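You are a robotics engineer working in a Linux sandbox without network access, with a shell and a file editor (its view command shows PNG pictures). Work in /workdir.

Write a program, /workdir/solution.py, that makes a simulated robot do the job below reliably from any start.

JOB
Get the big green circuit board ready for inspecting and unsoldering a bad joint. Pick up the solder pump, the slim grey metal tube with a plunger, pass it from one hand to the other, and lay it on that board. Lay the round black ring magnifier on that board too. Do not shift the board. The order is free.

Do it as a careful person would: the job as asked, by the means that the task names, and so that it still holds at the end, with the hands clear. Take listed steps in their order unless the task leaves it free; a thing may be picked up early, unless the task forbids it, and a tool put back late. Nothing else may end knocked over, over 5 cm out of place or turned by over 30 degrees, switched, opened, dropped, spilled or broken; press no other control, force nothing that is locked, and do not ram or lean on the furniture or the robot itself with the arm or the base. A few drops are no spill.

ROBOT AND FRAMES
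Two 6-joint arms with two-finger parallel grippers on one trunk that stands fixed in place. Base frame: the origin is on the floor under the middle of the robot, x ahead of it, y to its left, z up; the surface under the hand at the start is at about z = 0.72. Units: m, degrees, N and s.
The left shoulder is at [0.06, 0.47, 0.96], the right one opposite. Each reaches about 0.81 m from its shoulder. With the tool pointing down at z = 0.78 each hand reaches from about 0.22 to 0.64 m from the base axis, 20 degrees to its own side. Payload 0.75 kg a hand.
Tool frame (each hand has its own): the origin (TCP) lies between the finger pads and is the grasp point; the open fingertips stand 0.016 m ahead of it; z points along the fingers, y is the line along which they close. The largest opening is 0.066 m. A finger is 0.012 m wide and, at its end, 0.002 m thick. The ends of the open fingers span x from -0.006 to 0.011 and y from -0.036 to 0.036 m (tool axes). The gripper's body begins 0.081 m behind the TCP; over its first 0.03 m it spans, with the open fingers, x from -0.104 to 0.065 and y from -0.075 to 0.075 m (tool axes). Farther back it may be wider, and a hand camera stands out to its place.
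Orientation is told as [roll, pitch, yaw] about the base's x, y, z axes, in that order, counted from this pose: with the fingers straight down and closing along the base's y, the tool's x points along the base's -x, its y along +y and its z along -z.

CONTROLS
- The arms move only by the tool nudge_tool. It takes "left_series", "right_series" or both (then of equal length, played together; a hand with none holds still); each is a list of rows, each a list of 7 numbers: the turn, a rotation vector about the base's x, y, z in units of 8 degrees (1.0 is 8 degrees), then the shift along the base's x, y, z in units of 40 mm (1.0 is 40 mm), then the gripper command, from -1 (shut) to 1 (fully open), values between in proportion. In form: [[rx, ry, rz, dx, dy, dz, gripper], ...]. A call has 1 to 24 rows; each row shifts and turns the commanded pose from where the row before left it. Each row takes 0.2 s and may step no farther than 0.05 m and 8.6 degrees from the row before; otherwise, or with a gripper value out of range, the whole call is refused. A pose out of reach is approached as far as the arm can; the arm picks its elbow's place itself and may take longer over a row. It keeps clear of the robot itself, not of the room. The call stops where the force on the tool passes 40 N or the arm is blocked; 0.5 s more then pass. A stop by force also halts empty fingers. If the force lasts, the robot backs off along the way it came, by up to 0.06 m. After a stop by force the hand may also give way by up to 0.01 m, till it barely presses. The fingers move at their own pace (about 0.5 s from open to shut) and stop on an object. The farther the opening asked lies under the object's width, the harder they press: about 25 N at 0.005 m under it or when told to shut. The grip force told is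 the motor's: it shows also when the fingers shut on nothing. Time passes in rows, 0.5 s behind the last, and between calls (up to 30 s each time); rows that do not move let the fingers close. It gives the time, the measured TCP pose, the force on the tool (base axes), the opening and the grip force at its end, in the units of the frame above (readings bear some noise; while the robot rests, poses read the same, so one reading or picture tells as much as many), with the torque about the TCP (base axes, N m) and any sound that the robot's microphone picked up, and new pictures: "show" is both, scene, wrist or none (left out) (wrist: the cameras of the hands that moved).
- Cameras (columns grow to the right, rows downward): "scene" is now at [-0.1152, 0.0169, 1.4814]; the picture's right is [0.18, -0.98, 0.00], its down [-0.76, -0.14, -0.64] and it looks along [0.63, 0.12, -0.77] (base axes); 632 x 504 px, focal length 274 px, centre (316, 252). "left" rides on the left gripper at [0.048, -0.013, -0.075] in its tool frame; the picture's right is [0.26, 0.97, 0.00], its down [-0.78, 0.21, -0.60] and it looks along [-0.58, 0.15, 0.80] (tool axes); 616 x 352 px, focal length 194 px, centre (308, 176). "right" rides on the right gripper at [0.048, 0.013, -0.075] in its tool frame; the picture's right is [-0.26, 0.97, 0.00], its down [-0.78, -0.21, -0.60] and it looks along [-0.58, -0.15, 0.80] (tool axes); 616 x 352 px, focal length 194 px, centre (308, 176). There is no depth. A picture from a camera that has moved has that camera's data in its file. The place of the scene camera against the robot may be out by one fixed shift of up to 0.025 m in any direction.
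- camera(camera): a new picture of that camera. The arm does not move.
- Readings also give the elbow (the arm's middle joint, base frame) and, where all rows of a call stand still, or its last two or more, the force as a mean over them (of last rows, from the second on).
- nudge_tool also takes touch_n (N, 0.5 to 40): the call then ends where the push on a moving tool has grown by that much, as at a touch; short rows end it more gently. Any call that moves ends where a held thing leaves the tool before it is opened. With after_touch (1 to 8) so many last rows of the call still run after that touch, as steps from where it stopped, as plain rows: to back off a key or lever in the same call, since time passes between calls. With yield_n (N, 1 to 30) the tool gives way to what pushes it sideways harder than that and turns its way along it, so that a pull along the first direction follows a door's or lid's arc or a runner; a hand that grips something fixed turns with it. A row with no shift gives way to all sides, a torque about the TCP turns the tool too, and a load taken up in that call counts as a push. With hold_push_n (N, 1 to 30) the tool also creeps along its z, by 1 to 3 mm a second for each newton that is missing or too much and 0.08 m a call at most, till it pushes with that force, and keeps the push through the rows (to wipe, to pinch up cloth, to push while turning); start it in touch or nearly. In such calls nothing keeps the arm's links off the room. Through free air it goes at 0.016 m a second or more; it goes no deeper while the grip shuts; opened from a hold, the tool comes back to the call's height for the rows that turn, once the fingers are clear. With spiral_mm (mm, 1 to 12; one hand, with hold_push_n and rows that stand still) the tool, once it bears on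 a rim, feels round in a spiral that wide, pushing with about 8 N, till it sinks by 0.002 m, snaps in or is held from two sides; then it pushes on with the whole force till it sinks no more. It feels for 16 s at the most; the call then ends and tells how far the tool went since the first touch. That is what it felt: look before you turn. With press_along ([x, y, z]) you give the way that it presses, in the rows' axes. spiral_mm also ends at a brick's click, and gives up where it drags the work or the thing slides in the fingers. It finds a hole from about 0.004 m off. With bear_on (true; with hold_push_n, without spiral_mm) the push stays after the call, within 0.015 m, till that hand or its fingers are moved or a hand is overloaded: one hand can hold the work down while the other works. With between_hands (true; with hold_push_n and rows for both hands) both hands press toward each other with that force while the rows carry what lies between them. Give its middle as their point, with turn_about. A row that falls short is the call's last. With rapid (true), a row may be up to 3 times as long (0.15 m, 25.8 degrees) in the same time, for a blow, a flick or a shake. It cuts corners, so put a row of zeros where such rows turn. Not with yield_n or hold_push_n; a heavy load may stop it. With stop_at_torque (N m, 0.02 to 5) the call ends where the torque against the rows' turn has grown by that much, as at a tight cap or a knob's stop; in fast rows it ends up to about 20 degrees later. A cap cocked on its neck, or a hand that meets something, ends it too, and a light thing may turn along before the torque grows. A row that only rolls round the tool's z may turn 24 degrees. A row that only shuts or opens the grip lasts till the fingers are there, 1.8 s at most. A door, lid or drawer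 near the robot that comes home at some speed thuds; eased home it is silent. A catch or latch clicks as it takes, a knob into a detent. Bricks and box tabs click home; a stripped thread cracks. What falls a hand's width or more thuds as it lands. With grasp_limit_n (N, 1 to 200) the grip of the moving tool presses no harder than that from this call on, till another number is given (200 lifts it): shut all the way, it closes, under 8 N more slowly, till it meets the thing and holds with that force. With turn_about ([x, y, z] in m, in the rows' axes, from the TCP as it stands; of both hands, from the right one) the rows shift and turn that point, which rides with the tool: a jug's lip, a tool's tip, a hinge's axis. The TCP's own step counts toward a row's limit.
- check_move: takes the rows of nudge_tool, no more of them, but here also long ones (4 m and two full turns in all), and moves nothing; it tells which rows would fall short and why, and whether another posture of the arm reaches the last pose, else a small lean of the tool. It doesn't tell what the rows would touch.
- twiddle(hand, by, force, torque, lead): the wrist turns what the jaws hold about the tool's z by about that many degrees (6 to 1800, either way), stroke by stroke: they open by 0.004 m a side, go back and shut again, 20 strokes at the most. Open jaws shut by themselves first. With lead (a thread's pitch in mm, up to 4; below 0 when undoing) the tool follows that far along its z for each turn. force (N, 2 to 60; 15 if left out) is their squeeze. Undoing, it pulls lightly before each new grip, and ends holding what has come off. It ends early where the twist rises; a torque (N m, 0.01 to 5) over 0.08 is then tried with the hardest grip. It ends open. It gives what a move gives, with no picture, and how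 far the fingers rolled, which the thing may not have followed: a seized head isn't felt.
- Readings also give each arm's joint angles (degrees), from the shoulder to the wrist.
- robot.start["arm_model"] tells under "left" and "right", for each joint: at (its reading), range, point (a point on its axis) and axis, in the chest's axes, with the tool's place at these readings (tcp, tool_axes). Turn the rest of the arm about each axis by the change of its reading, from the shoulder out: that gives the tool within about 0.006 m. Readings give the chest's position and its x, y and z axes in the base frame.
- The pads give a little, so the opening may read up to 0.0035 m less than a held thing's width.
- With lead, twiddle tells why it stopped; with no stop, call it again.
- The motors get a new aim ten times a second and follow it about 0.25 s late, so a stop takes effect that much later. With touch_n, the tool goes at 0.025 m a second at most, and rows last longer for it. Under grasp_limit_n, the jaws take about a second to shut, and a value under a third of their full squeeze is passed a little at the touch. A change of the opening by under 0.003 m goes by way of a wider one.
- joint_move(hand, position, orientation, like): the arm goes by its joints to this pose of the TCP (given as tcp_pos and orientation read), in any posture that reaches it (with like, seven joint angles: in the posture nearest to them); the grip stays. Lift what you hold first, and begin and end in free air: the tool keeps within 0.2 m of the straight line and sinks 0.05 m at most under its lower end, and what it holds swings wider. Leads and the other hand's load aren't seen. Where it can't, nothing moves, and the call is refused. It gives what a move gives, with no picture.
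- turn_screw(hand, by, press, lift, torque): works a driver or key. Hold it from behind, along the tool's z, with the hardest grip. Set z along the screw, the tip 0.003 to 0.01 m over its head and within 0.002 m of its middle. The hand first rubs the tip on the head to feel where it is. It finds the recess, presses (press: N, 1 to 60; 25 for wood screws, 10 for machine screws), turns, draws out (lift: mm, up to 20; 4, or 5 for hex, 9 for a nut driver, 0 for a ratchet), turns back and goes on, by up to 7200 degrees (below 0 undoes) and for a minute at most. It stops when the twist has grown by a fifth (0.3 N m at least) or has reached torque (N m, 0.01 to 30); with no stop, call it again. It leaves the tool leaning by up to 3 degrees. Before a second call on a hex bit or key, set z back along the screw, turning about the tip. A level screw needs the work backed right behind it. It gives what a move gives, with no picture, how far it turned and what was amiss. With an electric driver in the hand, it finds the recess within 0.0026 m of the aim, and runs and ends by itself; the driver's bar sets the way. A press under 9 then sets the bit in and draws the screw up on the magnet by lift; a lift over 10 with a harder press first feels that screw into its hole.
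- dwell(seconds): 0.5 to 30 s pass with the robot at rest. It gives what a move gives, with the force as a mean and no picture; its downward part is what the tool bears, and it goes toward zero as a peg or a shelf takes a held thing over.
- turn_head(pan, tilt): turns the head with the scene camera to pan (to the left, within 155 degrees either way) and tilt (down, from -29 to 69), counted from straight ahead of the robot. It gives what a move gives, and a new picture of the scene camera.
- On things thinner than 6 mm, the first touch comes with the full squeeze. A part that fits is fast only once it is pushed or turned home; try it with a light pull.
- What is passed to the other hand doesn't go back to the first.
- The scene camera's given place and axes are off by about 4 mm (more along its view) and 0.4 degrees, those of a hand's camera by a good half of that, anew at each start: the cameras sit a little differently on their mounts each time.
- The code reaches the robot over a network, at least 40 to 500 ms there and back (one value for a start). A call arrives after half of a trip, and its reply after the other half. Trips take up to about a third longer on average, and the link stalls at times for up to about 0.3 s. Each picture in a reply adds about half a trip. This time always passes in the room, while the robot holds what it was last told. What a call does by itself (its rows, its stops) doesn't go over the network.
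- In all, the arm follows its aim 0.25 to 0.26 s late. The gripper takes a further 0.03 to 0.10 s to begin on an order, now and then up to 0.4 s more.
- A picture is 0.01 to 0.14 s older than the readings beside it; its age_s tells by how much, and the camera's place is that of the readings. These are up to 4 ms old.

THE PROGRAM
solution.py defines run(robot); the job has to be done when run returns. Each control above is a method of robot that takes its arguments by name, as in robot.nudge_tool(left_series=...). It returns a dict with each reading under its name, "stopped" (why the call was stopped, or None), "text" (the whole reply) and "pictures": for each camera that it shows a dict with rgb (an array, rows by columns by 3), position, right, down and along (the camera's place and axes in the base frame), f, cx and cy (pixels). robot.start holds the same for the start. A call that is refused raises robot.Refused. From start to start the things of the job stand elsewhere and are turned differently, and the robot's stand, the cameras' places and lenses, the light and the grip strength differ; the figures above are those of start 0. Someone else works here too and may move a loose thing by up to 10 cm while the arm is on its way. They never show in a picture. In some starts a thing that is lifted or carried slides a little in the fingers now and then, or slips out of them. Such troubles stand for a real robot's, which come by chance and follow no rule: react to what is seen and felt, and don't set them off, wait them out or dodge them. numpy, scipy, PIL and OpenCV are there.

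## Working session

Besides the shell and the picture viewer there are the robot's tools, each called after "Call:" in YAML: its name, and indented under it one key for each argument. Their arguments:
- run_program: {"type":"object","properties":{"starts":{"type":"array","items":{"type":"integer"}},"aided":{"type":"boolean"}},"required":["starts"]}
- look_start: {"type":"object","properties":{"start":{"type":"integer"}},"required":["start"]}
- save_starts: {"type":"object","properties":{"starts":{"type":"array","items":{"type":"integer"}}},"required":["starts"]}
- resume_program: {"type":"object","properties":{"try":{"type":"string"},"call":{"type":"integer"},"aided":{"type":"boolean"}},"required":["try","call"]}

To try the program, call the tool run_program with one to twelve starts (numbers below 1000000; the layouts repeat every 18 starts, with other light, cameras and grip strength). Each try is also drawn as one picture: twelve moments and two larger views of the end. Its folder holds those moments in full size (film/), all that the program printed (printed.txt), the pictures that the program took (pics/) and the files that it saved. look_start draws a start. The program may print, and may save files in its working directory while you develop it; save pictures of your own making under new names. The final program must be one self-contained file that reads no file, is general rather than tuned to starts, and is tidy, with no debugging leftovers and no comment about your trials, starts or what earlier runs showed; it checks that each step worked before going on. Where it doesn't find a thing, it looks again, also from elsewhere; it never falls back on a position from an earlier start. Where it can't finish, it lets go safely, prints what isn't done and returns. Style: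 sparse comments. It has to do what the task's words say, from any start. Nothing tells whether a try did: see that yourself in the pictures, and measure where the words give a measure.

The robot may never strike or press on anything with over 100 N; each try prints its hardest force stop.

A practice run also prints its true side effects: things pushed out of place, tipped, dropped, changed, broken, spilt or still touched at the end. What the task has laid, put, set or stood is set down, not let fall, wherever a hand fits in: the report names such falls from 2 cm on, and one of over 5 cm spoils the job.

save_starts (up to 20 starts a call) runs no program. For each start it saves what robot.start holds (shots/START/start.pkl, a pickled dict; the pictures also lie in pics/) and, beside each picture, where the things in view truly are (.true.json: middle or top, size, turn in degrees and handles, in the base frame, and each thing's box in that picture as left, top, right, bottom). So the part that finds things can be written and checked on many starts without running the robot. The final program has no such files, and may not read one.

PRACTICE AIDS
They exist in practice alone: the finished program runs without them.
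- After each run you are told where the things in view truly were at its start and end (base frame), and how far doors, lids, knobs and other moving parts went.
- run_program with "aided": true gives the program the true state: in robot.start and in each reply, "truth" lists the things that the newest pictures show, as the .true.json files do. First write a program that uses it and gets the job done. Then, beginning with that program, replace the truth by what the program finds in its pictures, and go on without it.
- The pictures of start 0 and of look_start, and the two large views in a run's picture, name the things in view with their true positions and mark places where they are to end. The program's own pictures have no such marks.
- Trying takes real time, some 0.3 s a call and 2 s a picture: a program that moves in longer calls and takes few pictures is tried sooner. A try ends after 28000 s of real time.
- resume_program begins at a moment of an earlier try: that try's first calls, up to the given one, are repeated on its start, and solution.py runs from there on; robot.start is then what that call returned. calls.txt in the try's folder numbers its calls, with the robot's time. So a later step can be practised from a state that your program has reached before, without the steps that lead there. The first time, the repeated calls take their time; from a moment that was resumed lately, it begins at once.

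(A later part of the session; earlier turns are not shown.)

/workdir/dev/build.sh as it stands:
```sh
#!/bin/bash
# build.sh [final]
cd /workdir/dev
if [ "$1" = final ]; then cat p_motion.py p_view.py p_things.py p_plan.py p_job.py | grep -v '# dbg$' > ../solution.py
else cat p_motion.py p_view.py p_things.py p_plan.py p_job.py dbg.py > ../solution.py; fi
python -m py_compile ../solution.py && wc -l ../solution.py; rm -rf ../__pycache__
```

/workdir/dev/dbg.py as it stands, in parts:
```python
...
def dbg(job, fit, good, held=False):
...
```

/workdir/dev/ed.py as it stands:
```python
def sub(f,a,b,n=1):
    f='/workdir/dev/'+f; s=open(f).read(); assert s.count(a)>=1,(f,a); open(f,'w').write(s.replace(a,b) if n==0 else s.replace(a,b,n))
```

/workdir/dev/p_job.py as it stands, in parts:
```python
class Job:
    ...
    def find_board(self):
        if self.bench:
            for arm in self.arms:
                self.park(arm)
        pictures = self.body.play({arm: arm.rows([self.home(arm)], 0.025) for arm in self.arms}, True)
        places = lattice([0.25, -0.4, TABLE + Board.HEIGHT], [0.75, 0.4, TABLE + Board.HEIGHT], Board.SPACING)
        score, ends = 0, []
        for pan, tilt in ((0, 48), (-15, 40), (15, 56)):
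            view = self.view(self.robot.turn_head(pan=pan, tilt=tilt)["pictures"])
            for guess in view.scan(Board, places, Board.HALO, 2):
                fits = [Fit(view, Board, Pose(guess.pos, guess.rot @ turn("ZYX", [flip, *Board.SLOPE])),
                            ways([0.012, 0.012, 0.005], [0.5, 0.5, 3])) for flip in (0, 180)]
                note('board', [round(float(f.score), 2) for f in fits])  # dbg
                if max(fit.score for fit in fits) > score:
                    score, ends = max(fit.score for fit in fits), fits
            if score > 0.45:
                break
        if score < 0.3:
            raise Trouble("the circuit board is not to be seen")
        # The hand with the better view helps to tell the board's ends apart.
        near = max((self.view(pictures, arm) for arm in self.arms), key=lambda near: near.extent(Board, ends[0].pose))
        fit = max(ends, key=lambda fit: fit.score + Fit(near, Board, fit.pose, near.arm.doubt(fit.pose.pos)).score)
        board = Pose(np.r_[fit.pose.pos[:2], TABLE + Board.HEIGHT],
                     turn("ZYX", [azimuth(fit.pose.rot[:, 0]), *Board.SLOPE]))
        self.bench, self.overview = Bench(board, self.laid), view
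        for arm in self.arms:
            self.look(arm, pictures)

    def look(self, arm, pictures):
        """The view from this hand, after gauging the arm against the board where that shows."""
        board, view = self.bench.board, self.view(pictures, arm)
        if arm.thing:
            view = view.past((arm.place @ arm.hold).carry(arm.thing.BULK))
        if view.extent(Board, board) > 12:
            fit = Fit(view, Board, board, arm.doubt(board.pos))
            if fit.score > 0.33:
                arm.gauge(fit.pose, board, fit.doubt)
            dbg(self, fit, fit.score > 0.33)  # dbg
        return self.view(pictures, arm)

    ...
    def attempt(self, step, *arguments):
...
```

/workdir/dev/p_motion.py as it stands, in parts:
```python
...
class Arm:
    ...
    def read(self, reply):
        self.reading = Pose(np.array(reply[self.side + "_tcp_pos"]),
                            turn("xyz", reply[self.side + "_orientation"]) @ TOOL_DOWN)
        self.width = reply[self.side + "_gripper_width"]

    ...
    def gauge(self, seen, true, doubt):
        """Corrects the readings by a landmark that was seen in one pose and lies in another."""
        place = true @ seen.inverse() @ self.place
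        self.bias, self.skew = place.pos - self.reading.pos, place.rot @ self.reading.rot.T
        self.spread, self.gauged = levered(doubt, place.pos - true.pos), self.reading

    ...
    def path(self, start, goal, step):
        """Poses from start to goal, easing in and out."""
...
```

Call:
run_program:
  starts: [68,5011,5012,5058,5071,5120,5027,5029]

```text
start 68: the program ran to its end; ended at 166 s after 57 calls; force stops 0; side effects: none; picture: runs/031_start68/film.png
truly, at the start (base frame, m): solder pump middle [0.511, -0.26, 0.73], turned -10.0 degrees; green circuit board middle [0.553, -0.067, 0.785], turned -106.0 degrees; ring magnifier middle [0.526, 0.378, 0.728], turned 115.0 degrees; blue film capacitor middle [0.54, 0.031, 0.752], turned -49.0 degrees; black eight microfarad capacitor middle [0.529, 0.025, 0.733], turned -89.0 degrees; black point-three microfarad capacitor middle [0.571, 0.031, 0.732], turned -87.0 degrees; open parts tub middle [0.57, 0.0, 0.755], turned -90.0 degrees; brown four microfarad capacitor middle [0.62, 0.036, 0.755], turned -17.0 degrees; solder pump plunger middle [0.43, -0.246, 0.73], slid to -0.0 (shut 0.0, open 0.032); brown five microfarad capacitor middle [0.617, 0.027, 0.734], turned -9.0 degrees; black one microfarad capacitor middle [0.619, -0.014, 0.752], turned -7.0 degrees; black two microfarad capacitor middle [0.623, -0.017, 0.733], turned -4.0 degrees; long-nose pliers handle middle [0.74, 0.021, 0.732], turned to -0.0 degrees (shut 0.0, open 32.0); long-nose pliers middle [0.754, 0.033, 0.732], turned 92.0 degrees
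truly, at the end (base frame, m): solder pump middle [0.505, -0.015, 0.813], turned 133.0 degrees; green circuit board middle [0.553, -0.067, 0.785], turned -106.0 degrees; ring magnifier middle [0.421, -0.039, 0.81], turned 56.0 degrees; solder pump plunger middle [0.561, -0.075, 0.811], slid to -0.0 (shut 0.0, open 0.032)
truly, parts that move: solder pump plunger slides from 0 (shut) to 32 (open) mm: -0 at the start, -0 to -0 on the way, -0 at the end; long-nose pliers handle turns from 0 (shut) to 32 (open) degrees: -0 at the start, -0 to -0 on the way, -0 at the end; solder pump button slides from 0 (shut) to 3 (open) mm: -0 at the start, -0 to -0 on the way, -0 at the end

start 5011: the program ran to its end; ended at 169 s after 59 calls; force stops 0; side effects: none; picture: runs/031_start5011/film.png
truly, at the start (base frame, m): solder pump middle [0.489, -0.446, 0.73], turned -13.0 degrees; green circuit board middle [0.453, -0.117, 0.785], turned -106.0 degrees; ring magnifier middle [0.342, 0.231, 0.728], turned -118.0 degrees; blue film capacitor middle [0.44, -0.019, 0.752], turned -49.0 degrees; black eight microfarad capacitor middle [0.429, -0.025, 0.733], turned -89.0 degrees; open parts tub middle [0.47, -0.05, 0.755], turned -90.0 degrees; black point-three microfarad capacitor middle [0.471, -0.019, 0.732], turned -87.0 degrees; brown four microfarad capacitor middle [0.52, -0.014, 0.755], turned -17.0 degrees; solder pump plunger middle [0.41, -0.429, 0.73], slid to -0.0 (shut 0.0, open 0.032); brown five microfarad capacitor middle [0.517, -0.023, 0.734], turned -9.0 degrees; black wire offcut middle [0.573, -0.264, 0.726]; hand coil of solder middle [0.629, -0.281, 0.728], turned -78.0 degrees; red screwdriver middle [0.763, -0.418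, 0.736], turned -6.0 degrees; rusty flat file middle [0.665, -0.444, 0.726], turned 164.0 degrees; long-nose pliers handle middle [0.64, -0.029, 0.732], turned to -0.0 degrees (shut 0.0, open 32.0); long-nose pliers middle [0.654, -0.017, 0.732], turned 92.0 degrees
truly, at the end (base frame, m): solder pump middle [0.407, -0.065, 0.813], turned 122.0 degrees; green circuit board middle [0.453, -0.117, 0.785], turned -106.0 degrees; ring magnifier middle [0.322, -0.093, 0.81], turned 139.0 degrees; solder pump plunger middle [0.45, -0.134, 0.81], slid to -0.0 (shut 0.0, open 0.032); black wire offcut middle [0.573, -0.264, 0.726]; hand coil of solder middle [0.629, -0.281, 0.728], turned -78.0 degrees; forty-seven ohm resistor middle [0.6, 0.493, 0.725], turned -82.0 degrees; red screwdriver middle [0.763, -0.418, 0.736], turned -6.0 degrees; rusty flat file middle [0.665, -0.444, 0.726], turned 164.0 degrees; open parts tub middle [0.47, -0.05, 0.755], turned -90.0 degrees; blue film capacitor middle [0.44, -0.019, 0.752], turned -49.0 degrees
truly, parts that move: solder pump plunger slides from 0 (shut) to 32 (open) mm: -0 at the start, -0 to -0 on the way, -0 at the end; long-nose pliers handle turns from 0 (shut) to 32 (open) degrees: -0 at the start, -0 to -0 on the way, -0 at the end; solder pump button slides from 0 (shut) to 3 (open) mm: -0 at the start, -0 to -0 on the way, -0 at the end; wire strippers handle turns from 0 (shut) to 32 (open) degrees: -0 at the start, -0 to -0 on the way, -0 at the end

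start 5012: the program ran to its end; ended at 169 s after 57 calls; force stops 0; side effects: none; picture: runs/031_start5012/film.png
truly, at the start (base frame, m): solder pump middle [0.603, -0.379, 0.73], turned -89.0 degrees; green circuit board middle [0.553, -0.017, 0.785], turned -106.0 degrees; ring magnifier middle [0.502, 0.401, 0.728], turned -41.0 degrees; blue film capacitor middle [0.54, 0.081, 0.752], turned -49.0 degrees; black eight microfarad capacitor middle [0.529, 0.075, 0.733], turned -89.0 degrees; open parts tub middle [0.57, 0.05, 0.755], turned -90.0 degrees; brown four microfarad capacitor middle [0.62, 0.086, 0.755], turned -17.0 degrees; brown five microfarad capacitor middle [0.617, 0.077, 0.734], turned -9.0 degrees; long-nose pliers handle middle [0.74, 0.071, 0.732], turned to -0.0 degrees (shut 0.0, open 32.0); long-nose pliers middle [0.754, 0.083, 0.732], turned 92.0 degrees; red test lead middle [0.813, 0.182, 0.74]
truly, at the end (base frame, m): solder pump middle [0.501, 0.033, 0.813], turned 134.0 degrees; green circuit board middle [0.553, -0.017, 0.785], turned -106.0 degrees; ring magnifier middle [0.426, 0.008, 0.81], turned -113.0 degrees; blue film capacitor middle [0.54, 0.081, 0.752], turned -49.0 degrees
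truly, parts that move: long-nose pliers handle turns from 0 (shut) to 32 (open) degrees: -0 at the start, -0 to -0 on the way, -0 at the end; solder pump plunger slides from 0 (shut) to 32 (open) mm: -0 at the start, -0 to -0 on the way, -0 at the end; solder pump button slides from 0 (shut) to 3 (open) mm: -0 at the start, -0 to -0 on the way, -0 at the end; wire strippers handle turns from 0 (shut) to 32 (open) degrees: -0 at the start, -0 to -0 on the way, -0 at the end; crocodile clip jaw turns from 0 (shut) to 24 (open) degrees: -0 at the start, -0 to -0 on the way, -0 at the end

start 5058: the program ran to its end; ended at 175 s after 61 calls; force stops 0; side effects: none; picture: runs/031_start5058/film.png
truly, at the start (base frame, m): solder pump middle [0.513, -0.298, 0.73], turned 157.0 degrees; green circuit board middle [0.553, -0.017, 0.785], turned -106.0 degrees; ring magnifier middle [0.55, 0.216, 0.728], turned -40.0 degrees; blue film capacitor middle [0.54, 0.081, 0.752], turned -49.0 degrees; open parts tub middle [0.57, 0.05, 0.755], turned -90.0 degrees; black point-three microfarad capacitor middle [0.571, 0.081, 0.732], turned -87.0 degrees; brown four microfarad capacitor middle [0.62, 0.086, 0.755], turned -17.0 degrees; solder pump plunger middle [0.588, -0.33, 0.73], slid to -0.0 (shut 0.0, open 0.032); brown five microfarad capacitor middle [0.617, 0.077, 0.734], turned -9.0 degrees; black wire offcut middle [0.673, -0.164, 0.726]
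truly, at the end (base frame, m): solder pump middle [0.499, 0.035, 0.813], turned 133.0 degrees; green circuit board middle [0.553, -0.017, 0.785], turned -106.0 degrees; ring magnifier middle [0.425, 0.014, 0.81], turned -17.0 degrees; blue film capacitor middle [0.54, 0.081, 0.752], turned -49.0 degrees; solder pump plunger middle [0.555, -0.025, 0.811], slid to -0.0 (shut 0.0, open 0.032); black eight microfarad capacitor middle [0.529, 0.075, 0.733], turned -89.0 degrees; black point-three microfarad capacitor middle [0.571, 0.081, 0.732], turned -87.0 degrees
truly, parts that move: solder pump plunger slides from 0 (shut) to 32 (open) mm: -0 at the start, -0 to -0 on the way, -0 at the end; solder pump button slides from 0 (shut) to 3 (open) mm: -0 at the start, -0 to -0 on the way, -0 at the end; wire strippers handle turns from 0 (shut) to 32 (open) degrees: -0 at the start, -0 to -0 on the way, -0 at the end; long-nose pliers handle turns from 0 (shut) to 32 (open) degrees: -0 at the start, -0 to -0 on the way, -0 at the end
Setback: the solder pump is no longer where it was

start 5071: the program ran to its end; ended at 161 s after 58 calls; force stops 0; side effects: none; picture: runs/031_start5071/film.png
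truly, at the start (base frame, m): solder pump middle [0.397, -0.382, 0.73], turned 125.0 degrees; green circuit board middle [0.503, -0.117, 0.785], turned -106.0 degrees; ring magnifier middle [0.503, 0.127, 0.728], turned 140.0 degrees; blue film capacitor middle [0.49, -0.019, 0.752], turned -49.0 degrees; solder pump button middle [0.419, -0.413, 0.742], slid to -0.0 (shut 0.0, open 0.003); black eight microfarad capacitor middle [0.479, -0.025, 0.733], turned -89.0 degrees; open parts tub middle [0.52, -0.05, 0.755], turned -90.0 degrees; brown four microfarad capacitor middle [0.57, -0.014, 0.755], turned -17.0 degrees; solder pump plunger middle [0.445, -0.448, 0.73], slid to -0.0 (shut 0.0, open 0.032); brown five microfarad capacitor middle [0.567, -0.023, 0.734], turned -9.0 degrees; black one-point-five microfarad capacitor middle [0.501, -0.089, 0.73], turned 1.0 degrees; black wire offcut middle [0.623, -0.264, 0.726]; hand coil of solder middle [0.679, -0.281, 0.728], turned -78.0 degrees; long-nose pliers handle middle [0.69, -0.029, 0.732], turned to -0.0 degrees (shut 0.0, open 32.0); long-nose pliers middle [0.704, -0.017, 0.732], turned 92.0 degrees; red test lead middle [0.763, 0.082, 0.74]
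truly, at the end (base frame, m): solder pump middle [0.419, -0.042, 0.814], turned 123.0 degrees; green circuit board middle [0.503, -0.117, 0.785], turned -106.0 degrees; ring magnifier middle [0.373, -0.095, 0.809], turned 159.0 degrees; solder pump plunger middle [0.464, -0.11, 0.811], slid to -0.0 (shut 0.0, open 0.032); black wire offcut middle [0.623, -0.264, 0.726]; forty-seven ohm resistor middle [0.65, 0.493, 0.725], turned -82.0 degrees; hand coil of solder middle [0.679, -0.281, 0.728], turned -78.0 degrees; open parts tub middle [0.52, -0.05, 0.755], turned -90.0 degrees
truly, parts that move: solder pump button slides from 0 (shut) to 3 (open) mm: -0 at the start, -0 to -0 on the way, -0 at the end; solder pump plunger slides from 0 (shut) to 32 (open) mm: -0 at the start, -0 to -0 on the way, -0 at the end; long-nose pliers handle turns from 0 (shut) to 32 (open) degrees: -0 at the start, -0 to -0 on the way, -0 at the end; wire strippers handle turns from 0 (shut) to 32 (open) degrees: -0 at the start, -0 to -0 on the way, -0 at the end

start 5120: the program ran to its end; ended at 171 s after 56 calls; force stops 0; side effects: none; picture: runs/031_start5120/film.png
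truly, at the start (base frame, m): solder pump middle [0.603, -0.379, 0.73], turned -89.0 degrees; green circuit board middle [0.553, -0.017, 0.785], turned -106.0 degrees; ring magnifier middle [0.502, 0.401, 0.728], turned -41.0 degrees; open parts tub middle [0.57, 0.05, 0.755], turned -90.0 degrees; black point-three microfarad capacitor middle [0.571, 0.081, 0.732], turned -87.0 degrees; brown four microfarad capacitor middle [0.62, 0.086, 0.755], turned -17.0 degrees; brown five microfarad capacitor middle [0.617, 0.077, 0.734], turned -9.0 degrees; solder pump plunger middle [0.602, -0.297, 0.73], slid to -0.0 (shut 0.0, open 0.032); black wire offcut middle [0.673, -0.164, 0.726]
truly, at the end (base frame, m): solder pump middle [0.5, 0.033, 0.813], turned 135.0 degrees; green circuit board middle [0.553, -0.017, 0.785], turned -106.0 degrees; ring magnifier middle [0.427, 0.009, 0.81], turned -114.0 degrees; blue film capacitor middle [0.54, 0.081, 0.752], turned -49.0 degrees; solder pump plunger middle [0.558, -0.024, 0.811], slid to -0.0 (shut 0.0, open 0.032)
truly, parts that move: solder pump plunger slides from 0 (shut) to 32 (open) mm: -0 at the start, -0 to -0 on the way, -0 at the end; solder pump button slides from 0 (shut) to 3 (open) mm: -0 at the start, -0 to -0 on the way, -0 at the end; wire strippers handle turns from 0 (shut) to 32 (open) degrees: -0 at the start, -0 to -0 on the way, -0 at the end; crocodile clip jaw turns from 0 (shut) to 24 (open) degrees: -0 at the start, -0 to -0 on the way, -0 at the end; long-nose pliers handle turns from 0 (shut) to 32 (open) degrees: -0 at the start, -0 to -0 on the way, -0 at the end

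start 5027: the program ran to its end; ended at 165 s after 59 calls; force stops 0; side effects: none; picture: runs/031_start5027/film.png
truly, at the start (base frame, m): solder pump middle [0.423, -0.365, 0.73], turned 32.0 degrees; green circuit board middle [0.503, -0.067, 0.785], turned -106.0 degrees; ring magnifier middle [0.399, 0.165, 0.728], turned 69.0 degrees; solder pump button middle [0.39, -0.386, 0.742], slid to -0.0 (shut 0.0, open 0.003); blue film capacitor middle [0.49, 0.031, 0.752], turned -49.0 degrees; solder pump plunger middle [0.354, -0.409, 0.73], slid to -0.0 (shut 0.0, open 0.032); open parts tub middle [0.52, 0.0, 0.755], turned -90.0 degrees; black point-three microfarad capacitor middle [0.521, 0.031, 0.732], turned -87.0 degrees; brown four microfarad capacitor middle [0.57, 0.036, 0.755], turned -17.0 degrees; brown five microfarad capacitor middle [0.567, 0.027, 0.734], turned -9.0 degrees; black wire offcut middle [0.623, -0.214, 0.726]; rusty flat file middle [0.715, -0.394, 0.726], turned 164.0 degrees; red screwdriver middle [0.813, -0.368, 0.736], turned -6.0 degrees; terminal strip middle [0.777, -0.381, 0.73], turned -85.0 degrees; wire strippers middle [0.796, -0.459, 0.732], turned -62.0 degrees; grey wire offcut middle [0.766, -0.501, 0.725]
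truly, at the end (base frame, m): solder pump middle [0.457, -0.014, 0.813], turned 131.0 degrees; green circuit board middle [0.503, -0.067, 0.785], turned -106.0 degrees; ring magnifier middle [0.371, -0.039, 0.81], turned 39.0 degrees; solder pump plunger middle [0.51, -0.076, 0.81], slid to -0.0 (shut 0.0, open 0.032); black wire offcut middle [0.623, -0.214, 0.726]
truly, parts that move: solder pump button slides from 0 (shut) to 3 (open) mm: -0 at the start, -0 to -0 on the way, -0 at the end; solder pump plunger slides from 0 (shut) to 32 (open) mm: -0 at the start, -0 to -0 on the way, -0 at the end; wire strippers handle turns from 0 (shut) to 32 (open) degrees: -0 at the start, -0 to -0 on the way, -0 at the end; long-nose pliers handle turns from 0 (shut) to 32 (open) degrees: -0 at the start, -0 to -0 on the way, -0 at the end

start 5029: the program ran to its end; ended at 219 s after 68 calls; force stops 0; side effects: none; picture: runs/031_start5029/film.png
truly, at the start (base frame, m): solder pump middle [0.489, -0.446, 0.73], turned -13.0 degrees; green circuit board middle [0.453, -0.117, 0.785], turned -106.0 degrees; ring magnifier middle [0.342, 0.231, 0.728], turned -118.0 degrees; blue film capacitor middle [0.44, -0.019, 0.752], turned -49.0 degrees; black eight microfarad capacitor middle [0.429, -0.025, 0.733], turned -89.0 degrees; brown four microfarad capacitor middle [0.52, -0.014, 0.755], turned -17.0 degrees; black point-three microfarad capacitor middle [0.471, -0.019, 0.732], turned -87.0 degrees; open parts tub middle [0.47, -0.05, 0.755], turned -90.0 degrees; solder pump plunger middle [0.41, -0.429, 0.73], slid to -0.0 (shut 0.0, open 0.032); brown five microfarad capacitor middle [0.517, -0.023, 0.734], turned -9.0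 degrees; black one-point-five microfarad capacitor middle [0.451, -0.089, 0.73], turned 1.0 degrees; black wire offcut middle [0.573, -0.264, 0.726]; hand coil of solder middle [0.629, -0.281, 0.728], turned -78.0 degrees; long-nose pliers handle middle [0.64, -0.029, 0.732], turned to -0.0 degrees (shut 0.0, open 32.0); long-nose pliers middle [0.654, -0.017, 0.732], turned 92.0 degrees; red test lead middle [0.713, 0.082, 0.74]
truly, at the end (base frame, m): solder pump middle [0.409, -0.064, 0.813], turned 122.0 degrees; green circuit board middle [0.453, -0.117, 0.785], turned -106.0 degrees; ring magnifier middle [0.322, -0.093, 0.81], turned 135.0 degrees; solder pump plunger middle [0.452, -0.134, 0.81], slid to -0.0 (shut 0.0, open 0.032); black wire offcut middle [0.573, -0.264, 0.726]; hand coil of solder middle [0.629, -0.281, 0.728], turned -78.0 degrees; forty-seven ohm resistor middle [0.6, 0.493, 0.725], turned -82.0 degrees; red screwdriver middle [0.763, -0.418, 0.736], turned -6.0 degrees; rusty flat file middle [0.665, -0.444, 0.726], turned 164.0 degrees; open parts tub middle [0.47, -0.05, 0.755], turned -90.0 degrees; blue film capacitor middle [0.44, -0.019, 0.752], turned -49.0 degrees; green nine-volt battery middle [0.67, 0.498, 0.728], turned -100.0 degrees
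truly, parts that move: solder pump plunger slides from 0 (shut) to 32 (open) mm: -0 at the start, -0 to -0 on the way, -0 at the end; long-nose pliers handle turns from 0 (shut) to 32 (open) degrees: -0 at the start, -0 to -0 on the way, -0 at the end; solder pump button slides from 0 (shut) to 3 (open) mm: -0 at the start, -0 to -0 on the way, -0 at the end; wire strippers handle turns from 0 (shut) to 32 (open) degrees: -0 at the start, -0 to -0 on the way, -0 at the end
Setback: the solder pump is no longer where it was
```

```bash
cd /workdir/dev; cat > mg.py <<'E'
import sys,glob,re,os
for d in sorted(glob.glob('/workdir/runs/'+sys.argv[1])):
    L=open(d+'/dbg.txt').read().split('\n'); ph='find'; S={}
    for l in L:
        if 'plan grip' in l: ph='pick'
        elif 'plan lift' in l: ph='lift'
        elif 'plan bring' in l: ph='meet'
        elif 'plan lay' in l: ph='lay'
        elif 'plan look' in l: ph='look'
        m=re.match(r'(\d+) ([lr]) (\w+) ([\d.]+)',l)
        if m and ph not in('find','look'): S.setdefault((ph,m[2],m[3][0]+('h' if 'hold' in l else '')),[]).append(float(m[4]))
    print(os.path.basename(d)[4:],' '.join('%s.%s%s=%.2f'%(*k,min(v)) for k,v in S.items() if min(v)<0.55))
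E
python mg.py '031*'; grep -n "SETBACK\|plan" ../runs/031_start5029/dbg.txt | head -30;  grep -n "SETBACK\|plan\|take miss\|hold" ../runs/023_start62/dbg.txt | cut -c1-110
```

```text
start5011 meet.rb=0.54 meet.lb=0.50 lay.lb=0.52
start5012 meet.rb=0.51 meet.lb=0.49 lay.lb=0.41
start5027 meet.rb=0.52 meet.rph=0.54 meet.lb=0.46 lay.lb=0.42
start5029 pick.rp=0.01 meet.rb=0.44 meet.rph=0.54 meet.lb=0.46 lay.lb=0.48
start5058 pick.rp=0.00 meet.rb=0.51 meet.rph=0.44 meet.lb=0.47 lay.lb=0.42 pick.lb=0.44
start5071 meet.rb=0.49 meet.lb=0.49 lay.lb=0.41
start5120 meet.rb=0.46 meet.rph=0.53 meet.lb=0.51 lay.lb=0.44
start68 meet.lb=0.42 meet.lp=0.51 lay.lb=0.40
11:   plan look there cost 2.80
18:   plan grip the solder pump cost 0.18
21:## SETBACK 7 the solder pump is no longer where it was
22:   plan look there cost 2.80
29:   plan look there cost 2.80
36:   plan grip the solder pump cost 0.00
42:   plan lift the solder pump clear cost 0.00
44:   plan bring the hands together cost 2.49
47:   plan bring the hands together cost 2.50
61:   plan lay the solder pump cost 0.56
64:   plan lay the solder pump cost 1.22
74:   plan look there cost 3.21
80:   plan look there cost 2.80
84:   plan grip the ring magnifier cost 0.50
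90:   plan lift the ring magnifier clear cost 0.00
92:   plan lay the ring magnifier cost 0.04
95:   plan lay the ring magnifier cost 0.03
108:   plan look there cost 2.95
10:   plan look there cost 2.80
17:   plan grip the solder pump cost 0.48
24:   plan lift the solder pump clear cost 0.15
25:## SETBACK 12 the solder pump slipped out
26:   plan look there cost 2.80
33:   plan grip the solder pump cost 0.29
40:   plan lift the solder pump clear cost 0.05
41:25 r pump 0.73 u0.44 s0.58 z0.2 hold [22.8 -0.1  8.9] s 20.9 pitch -0.7 w 18.8
42:   plan bring the hands together cost 2.39
43:## SETBACK 26 stopped in row 6 (right hand): the held thing left the tool; the commanded pose is now the me
44:   plan look there cost 2.80
51:   plan grip the solder pump cost 0.63
58:   plan lift the solder pump clear cost 0.24
59:38 r pump 0.74 u0.53 s0.54 z0.3 hold [22.5  0.2  5.9] s 19.7 pitch 6.0 w 18.1
60:   plan bring the hands together cost 2.43
62:41 r pump 0.57 u0.45 s0.55 z0.6 hold [22.8  0.6  6.1] s 19.7 pitch 8.8 w 18.1
64:42 r pump 0.65 u0.44 s0.50 z0.8 hold [27.5  0.3  6.8] s 24.2 pitch 8.9 w 18.1
71:  take miss [-0.2 -1.4 -0.1]
73:52 l pump 0.70 u0.18 s0.61 z1.5 hold [-20.7  -2.3  12.6] s -24.8 pitch 11.8 w 19.9
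74:   plan lay the solder pump cost 0.12
76:54 l pump 0.73 u0.16 s0.59 z0.2 hold [-21.5  -2.1  12.2] s -25.5 pitch 11.6 w 19.9
77:   plan lay the solder pump cost 0.13
79:55 l pump 0.62 u0.16 s0.62 z0.4 hold [-21.7  -1.9  12.6] s -25.7 pitch 11.4 w 19.9
82:56 l pump 0.61 u0.15 s0.59 z0.3 hold [-21.8  -2.3  12.8] s -25.9 pitch 11.8 w 19.9
85:57 l pump 0.64 u0.15 s0.59 z0.2 hold [-21.6  -2.3  12.2] s -25.6 pitch 11.7 w 19.9
87:   plan look there cost 3.15
93:   plan look there cost 2.80
96:   plan grip the ring magnifier cost 0.00
102:   plan lift the ring magnifier clear cost 0.00
103:72 l magn 0.75 u0.23 s0.87 z1.3 hold [ 2.  -1.9  7.6] s -0.8 pitch 19.3 w 52.3
104:   plan lay the ring magnifier cost 0.78
106:75 l magn 0.82 u0.17 s0.85 z0.9 hold [ 3.9 -2.4 10.1] s -1.7 pitch 19.5 w 52.0
107:   plan lay the ring magnifier cost 0.44
109:76 l magn 0.82 u0.16 s0.85 z0.4 hold [ 3.2 -2.5 10.6] s -1.5 pitch 19.7 w 52.0
112:77 l magn 0.81 u0.15 s0.85 z0.2 hold [ 3.5 -2.2 10.5] s -1.4 pitch 19.5 w 52.0
115:78 l magn 0.80 u0.17 s0.84 z0.4 hold [ 3.8 -2.6  9.8] s -1.9 pitch 20.4 w 52.0
117:   plan look there cost 2.90
```

View /workdir/runs/023_start62/film.png

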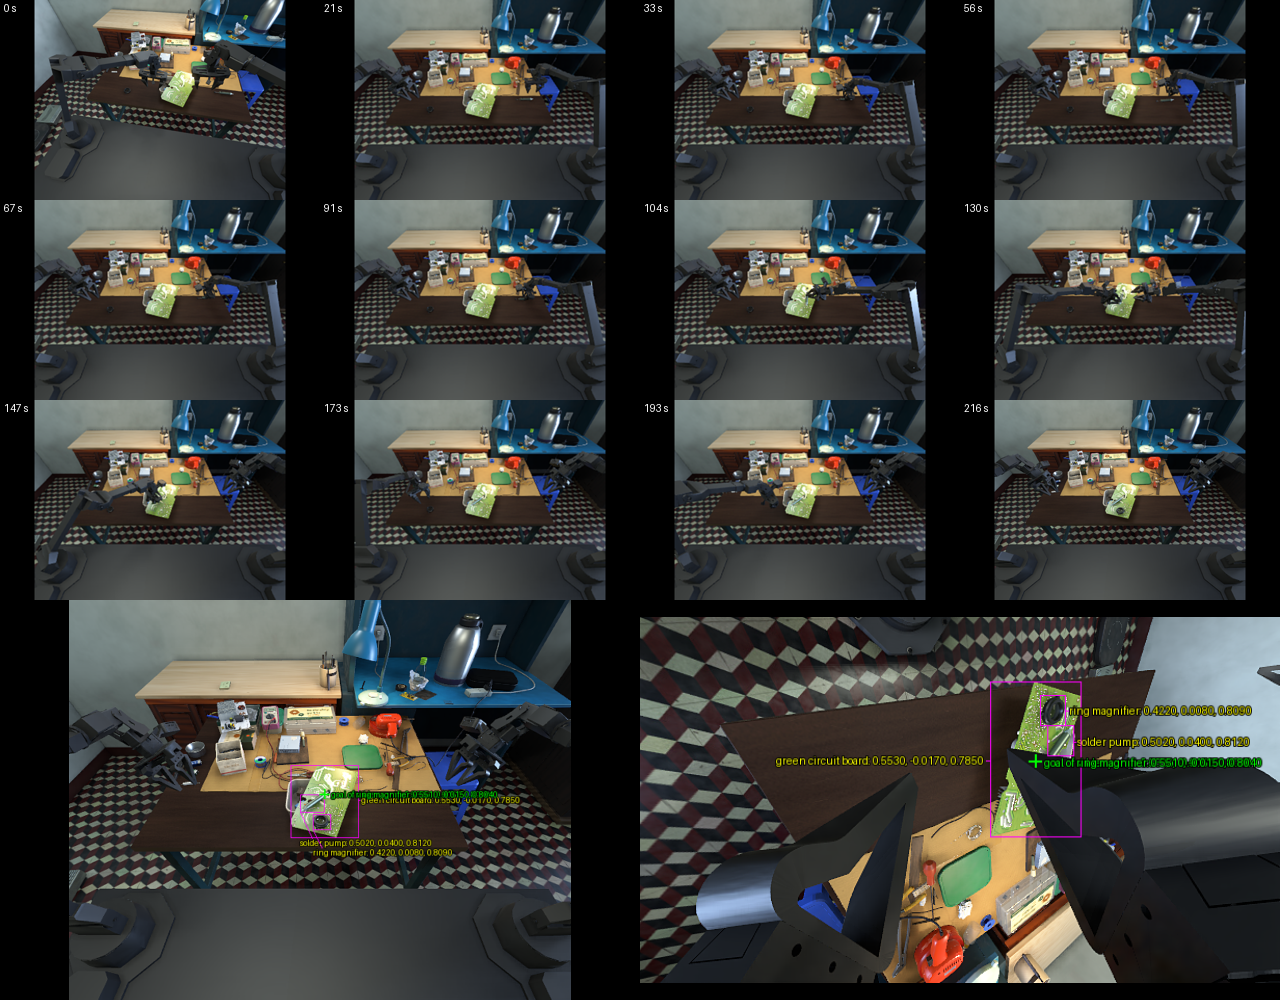

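```bash
cd /workdir/dev; python - <<'E'
from ed import sub
sub('p_job.py','''            if fit.score > 0.33:
                arm.gauge(fit.pose, board, fit.doubt)
            dbg(self, fit, fit.score > 0.33)  # dbg''','''            if fit.score > 0.3:
                arm.gauge(fit.pose, board, fit.doubt)
            dbg(self, fit, fit.score > 0.3)  # dbg''')
sub('p_job.py','''            for arm in self.arms:
                if arm.thing:
                    self.attempt(self.set_down, arm)
''','''            for arm in self.arms * 3:
                if arm.thing:
                    self.attempt(self.set_down, arm)
''')
E
./build.sh; mkdir -p v26; cp p_*.py v26/
```

```text
1298 ../solution.py
```

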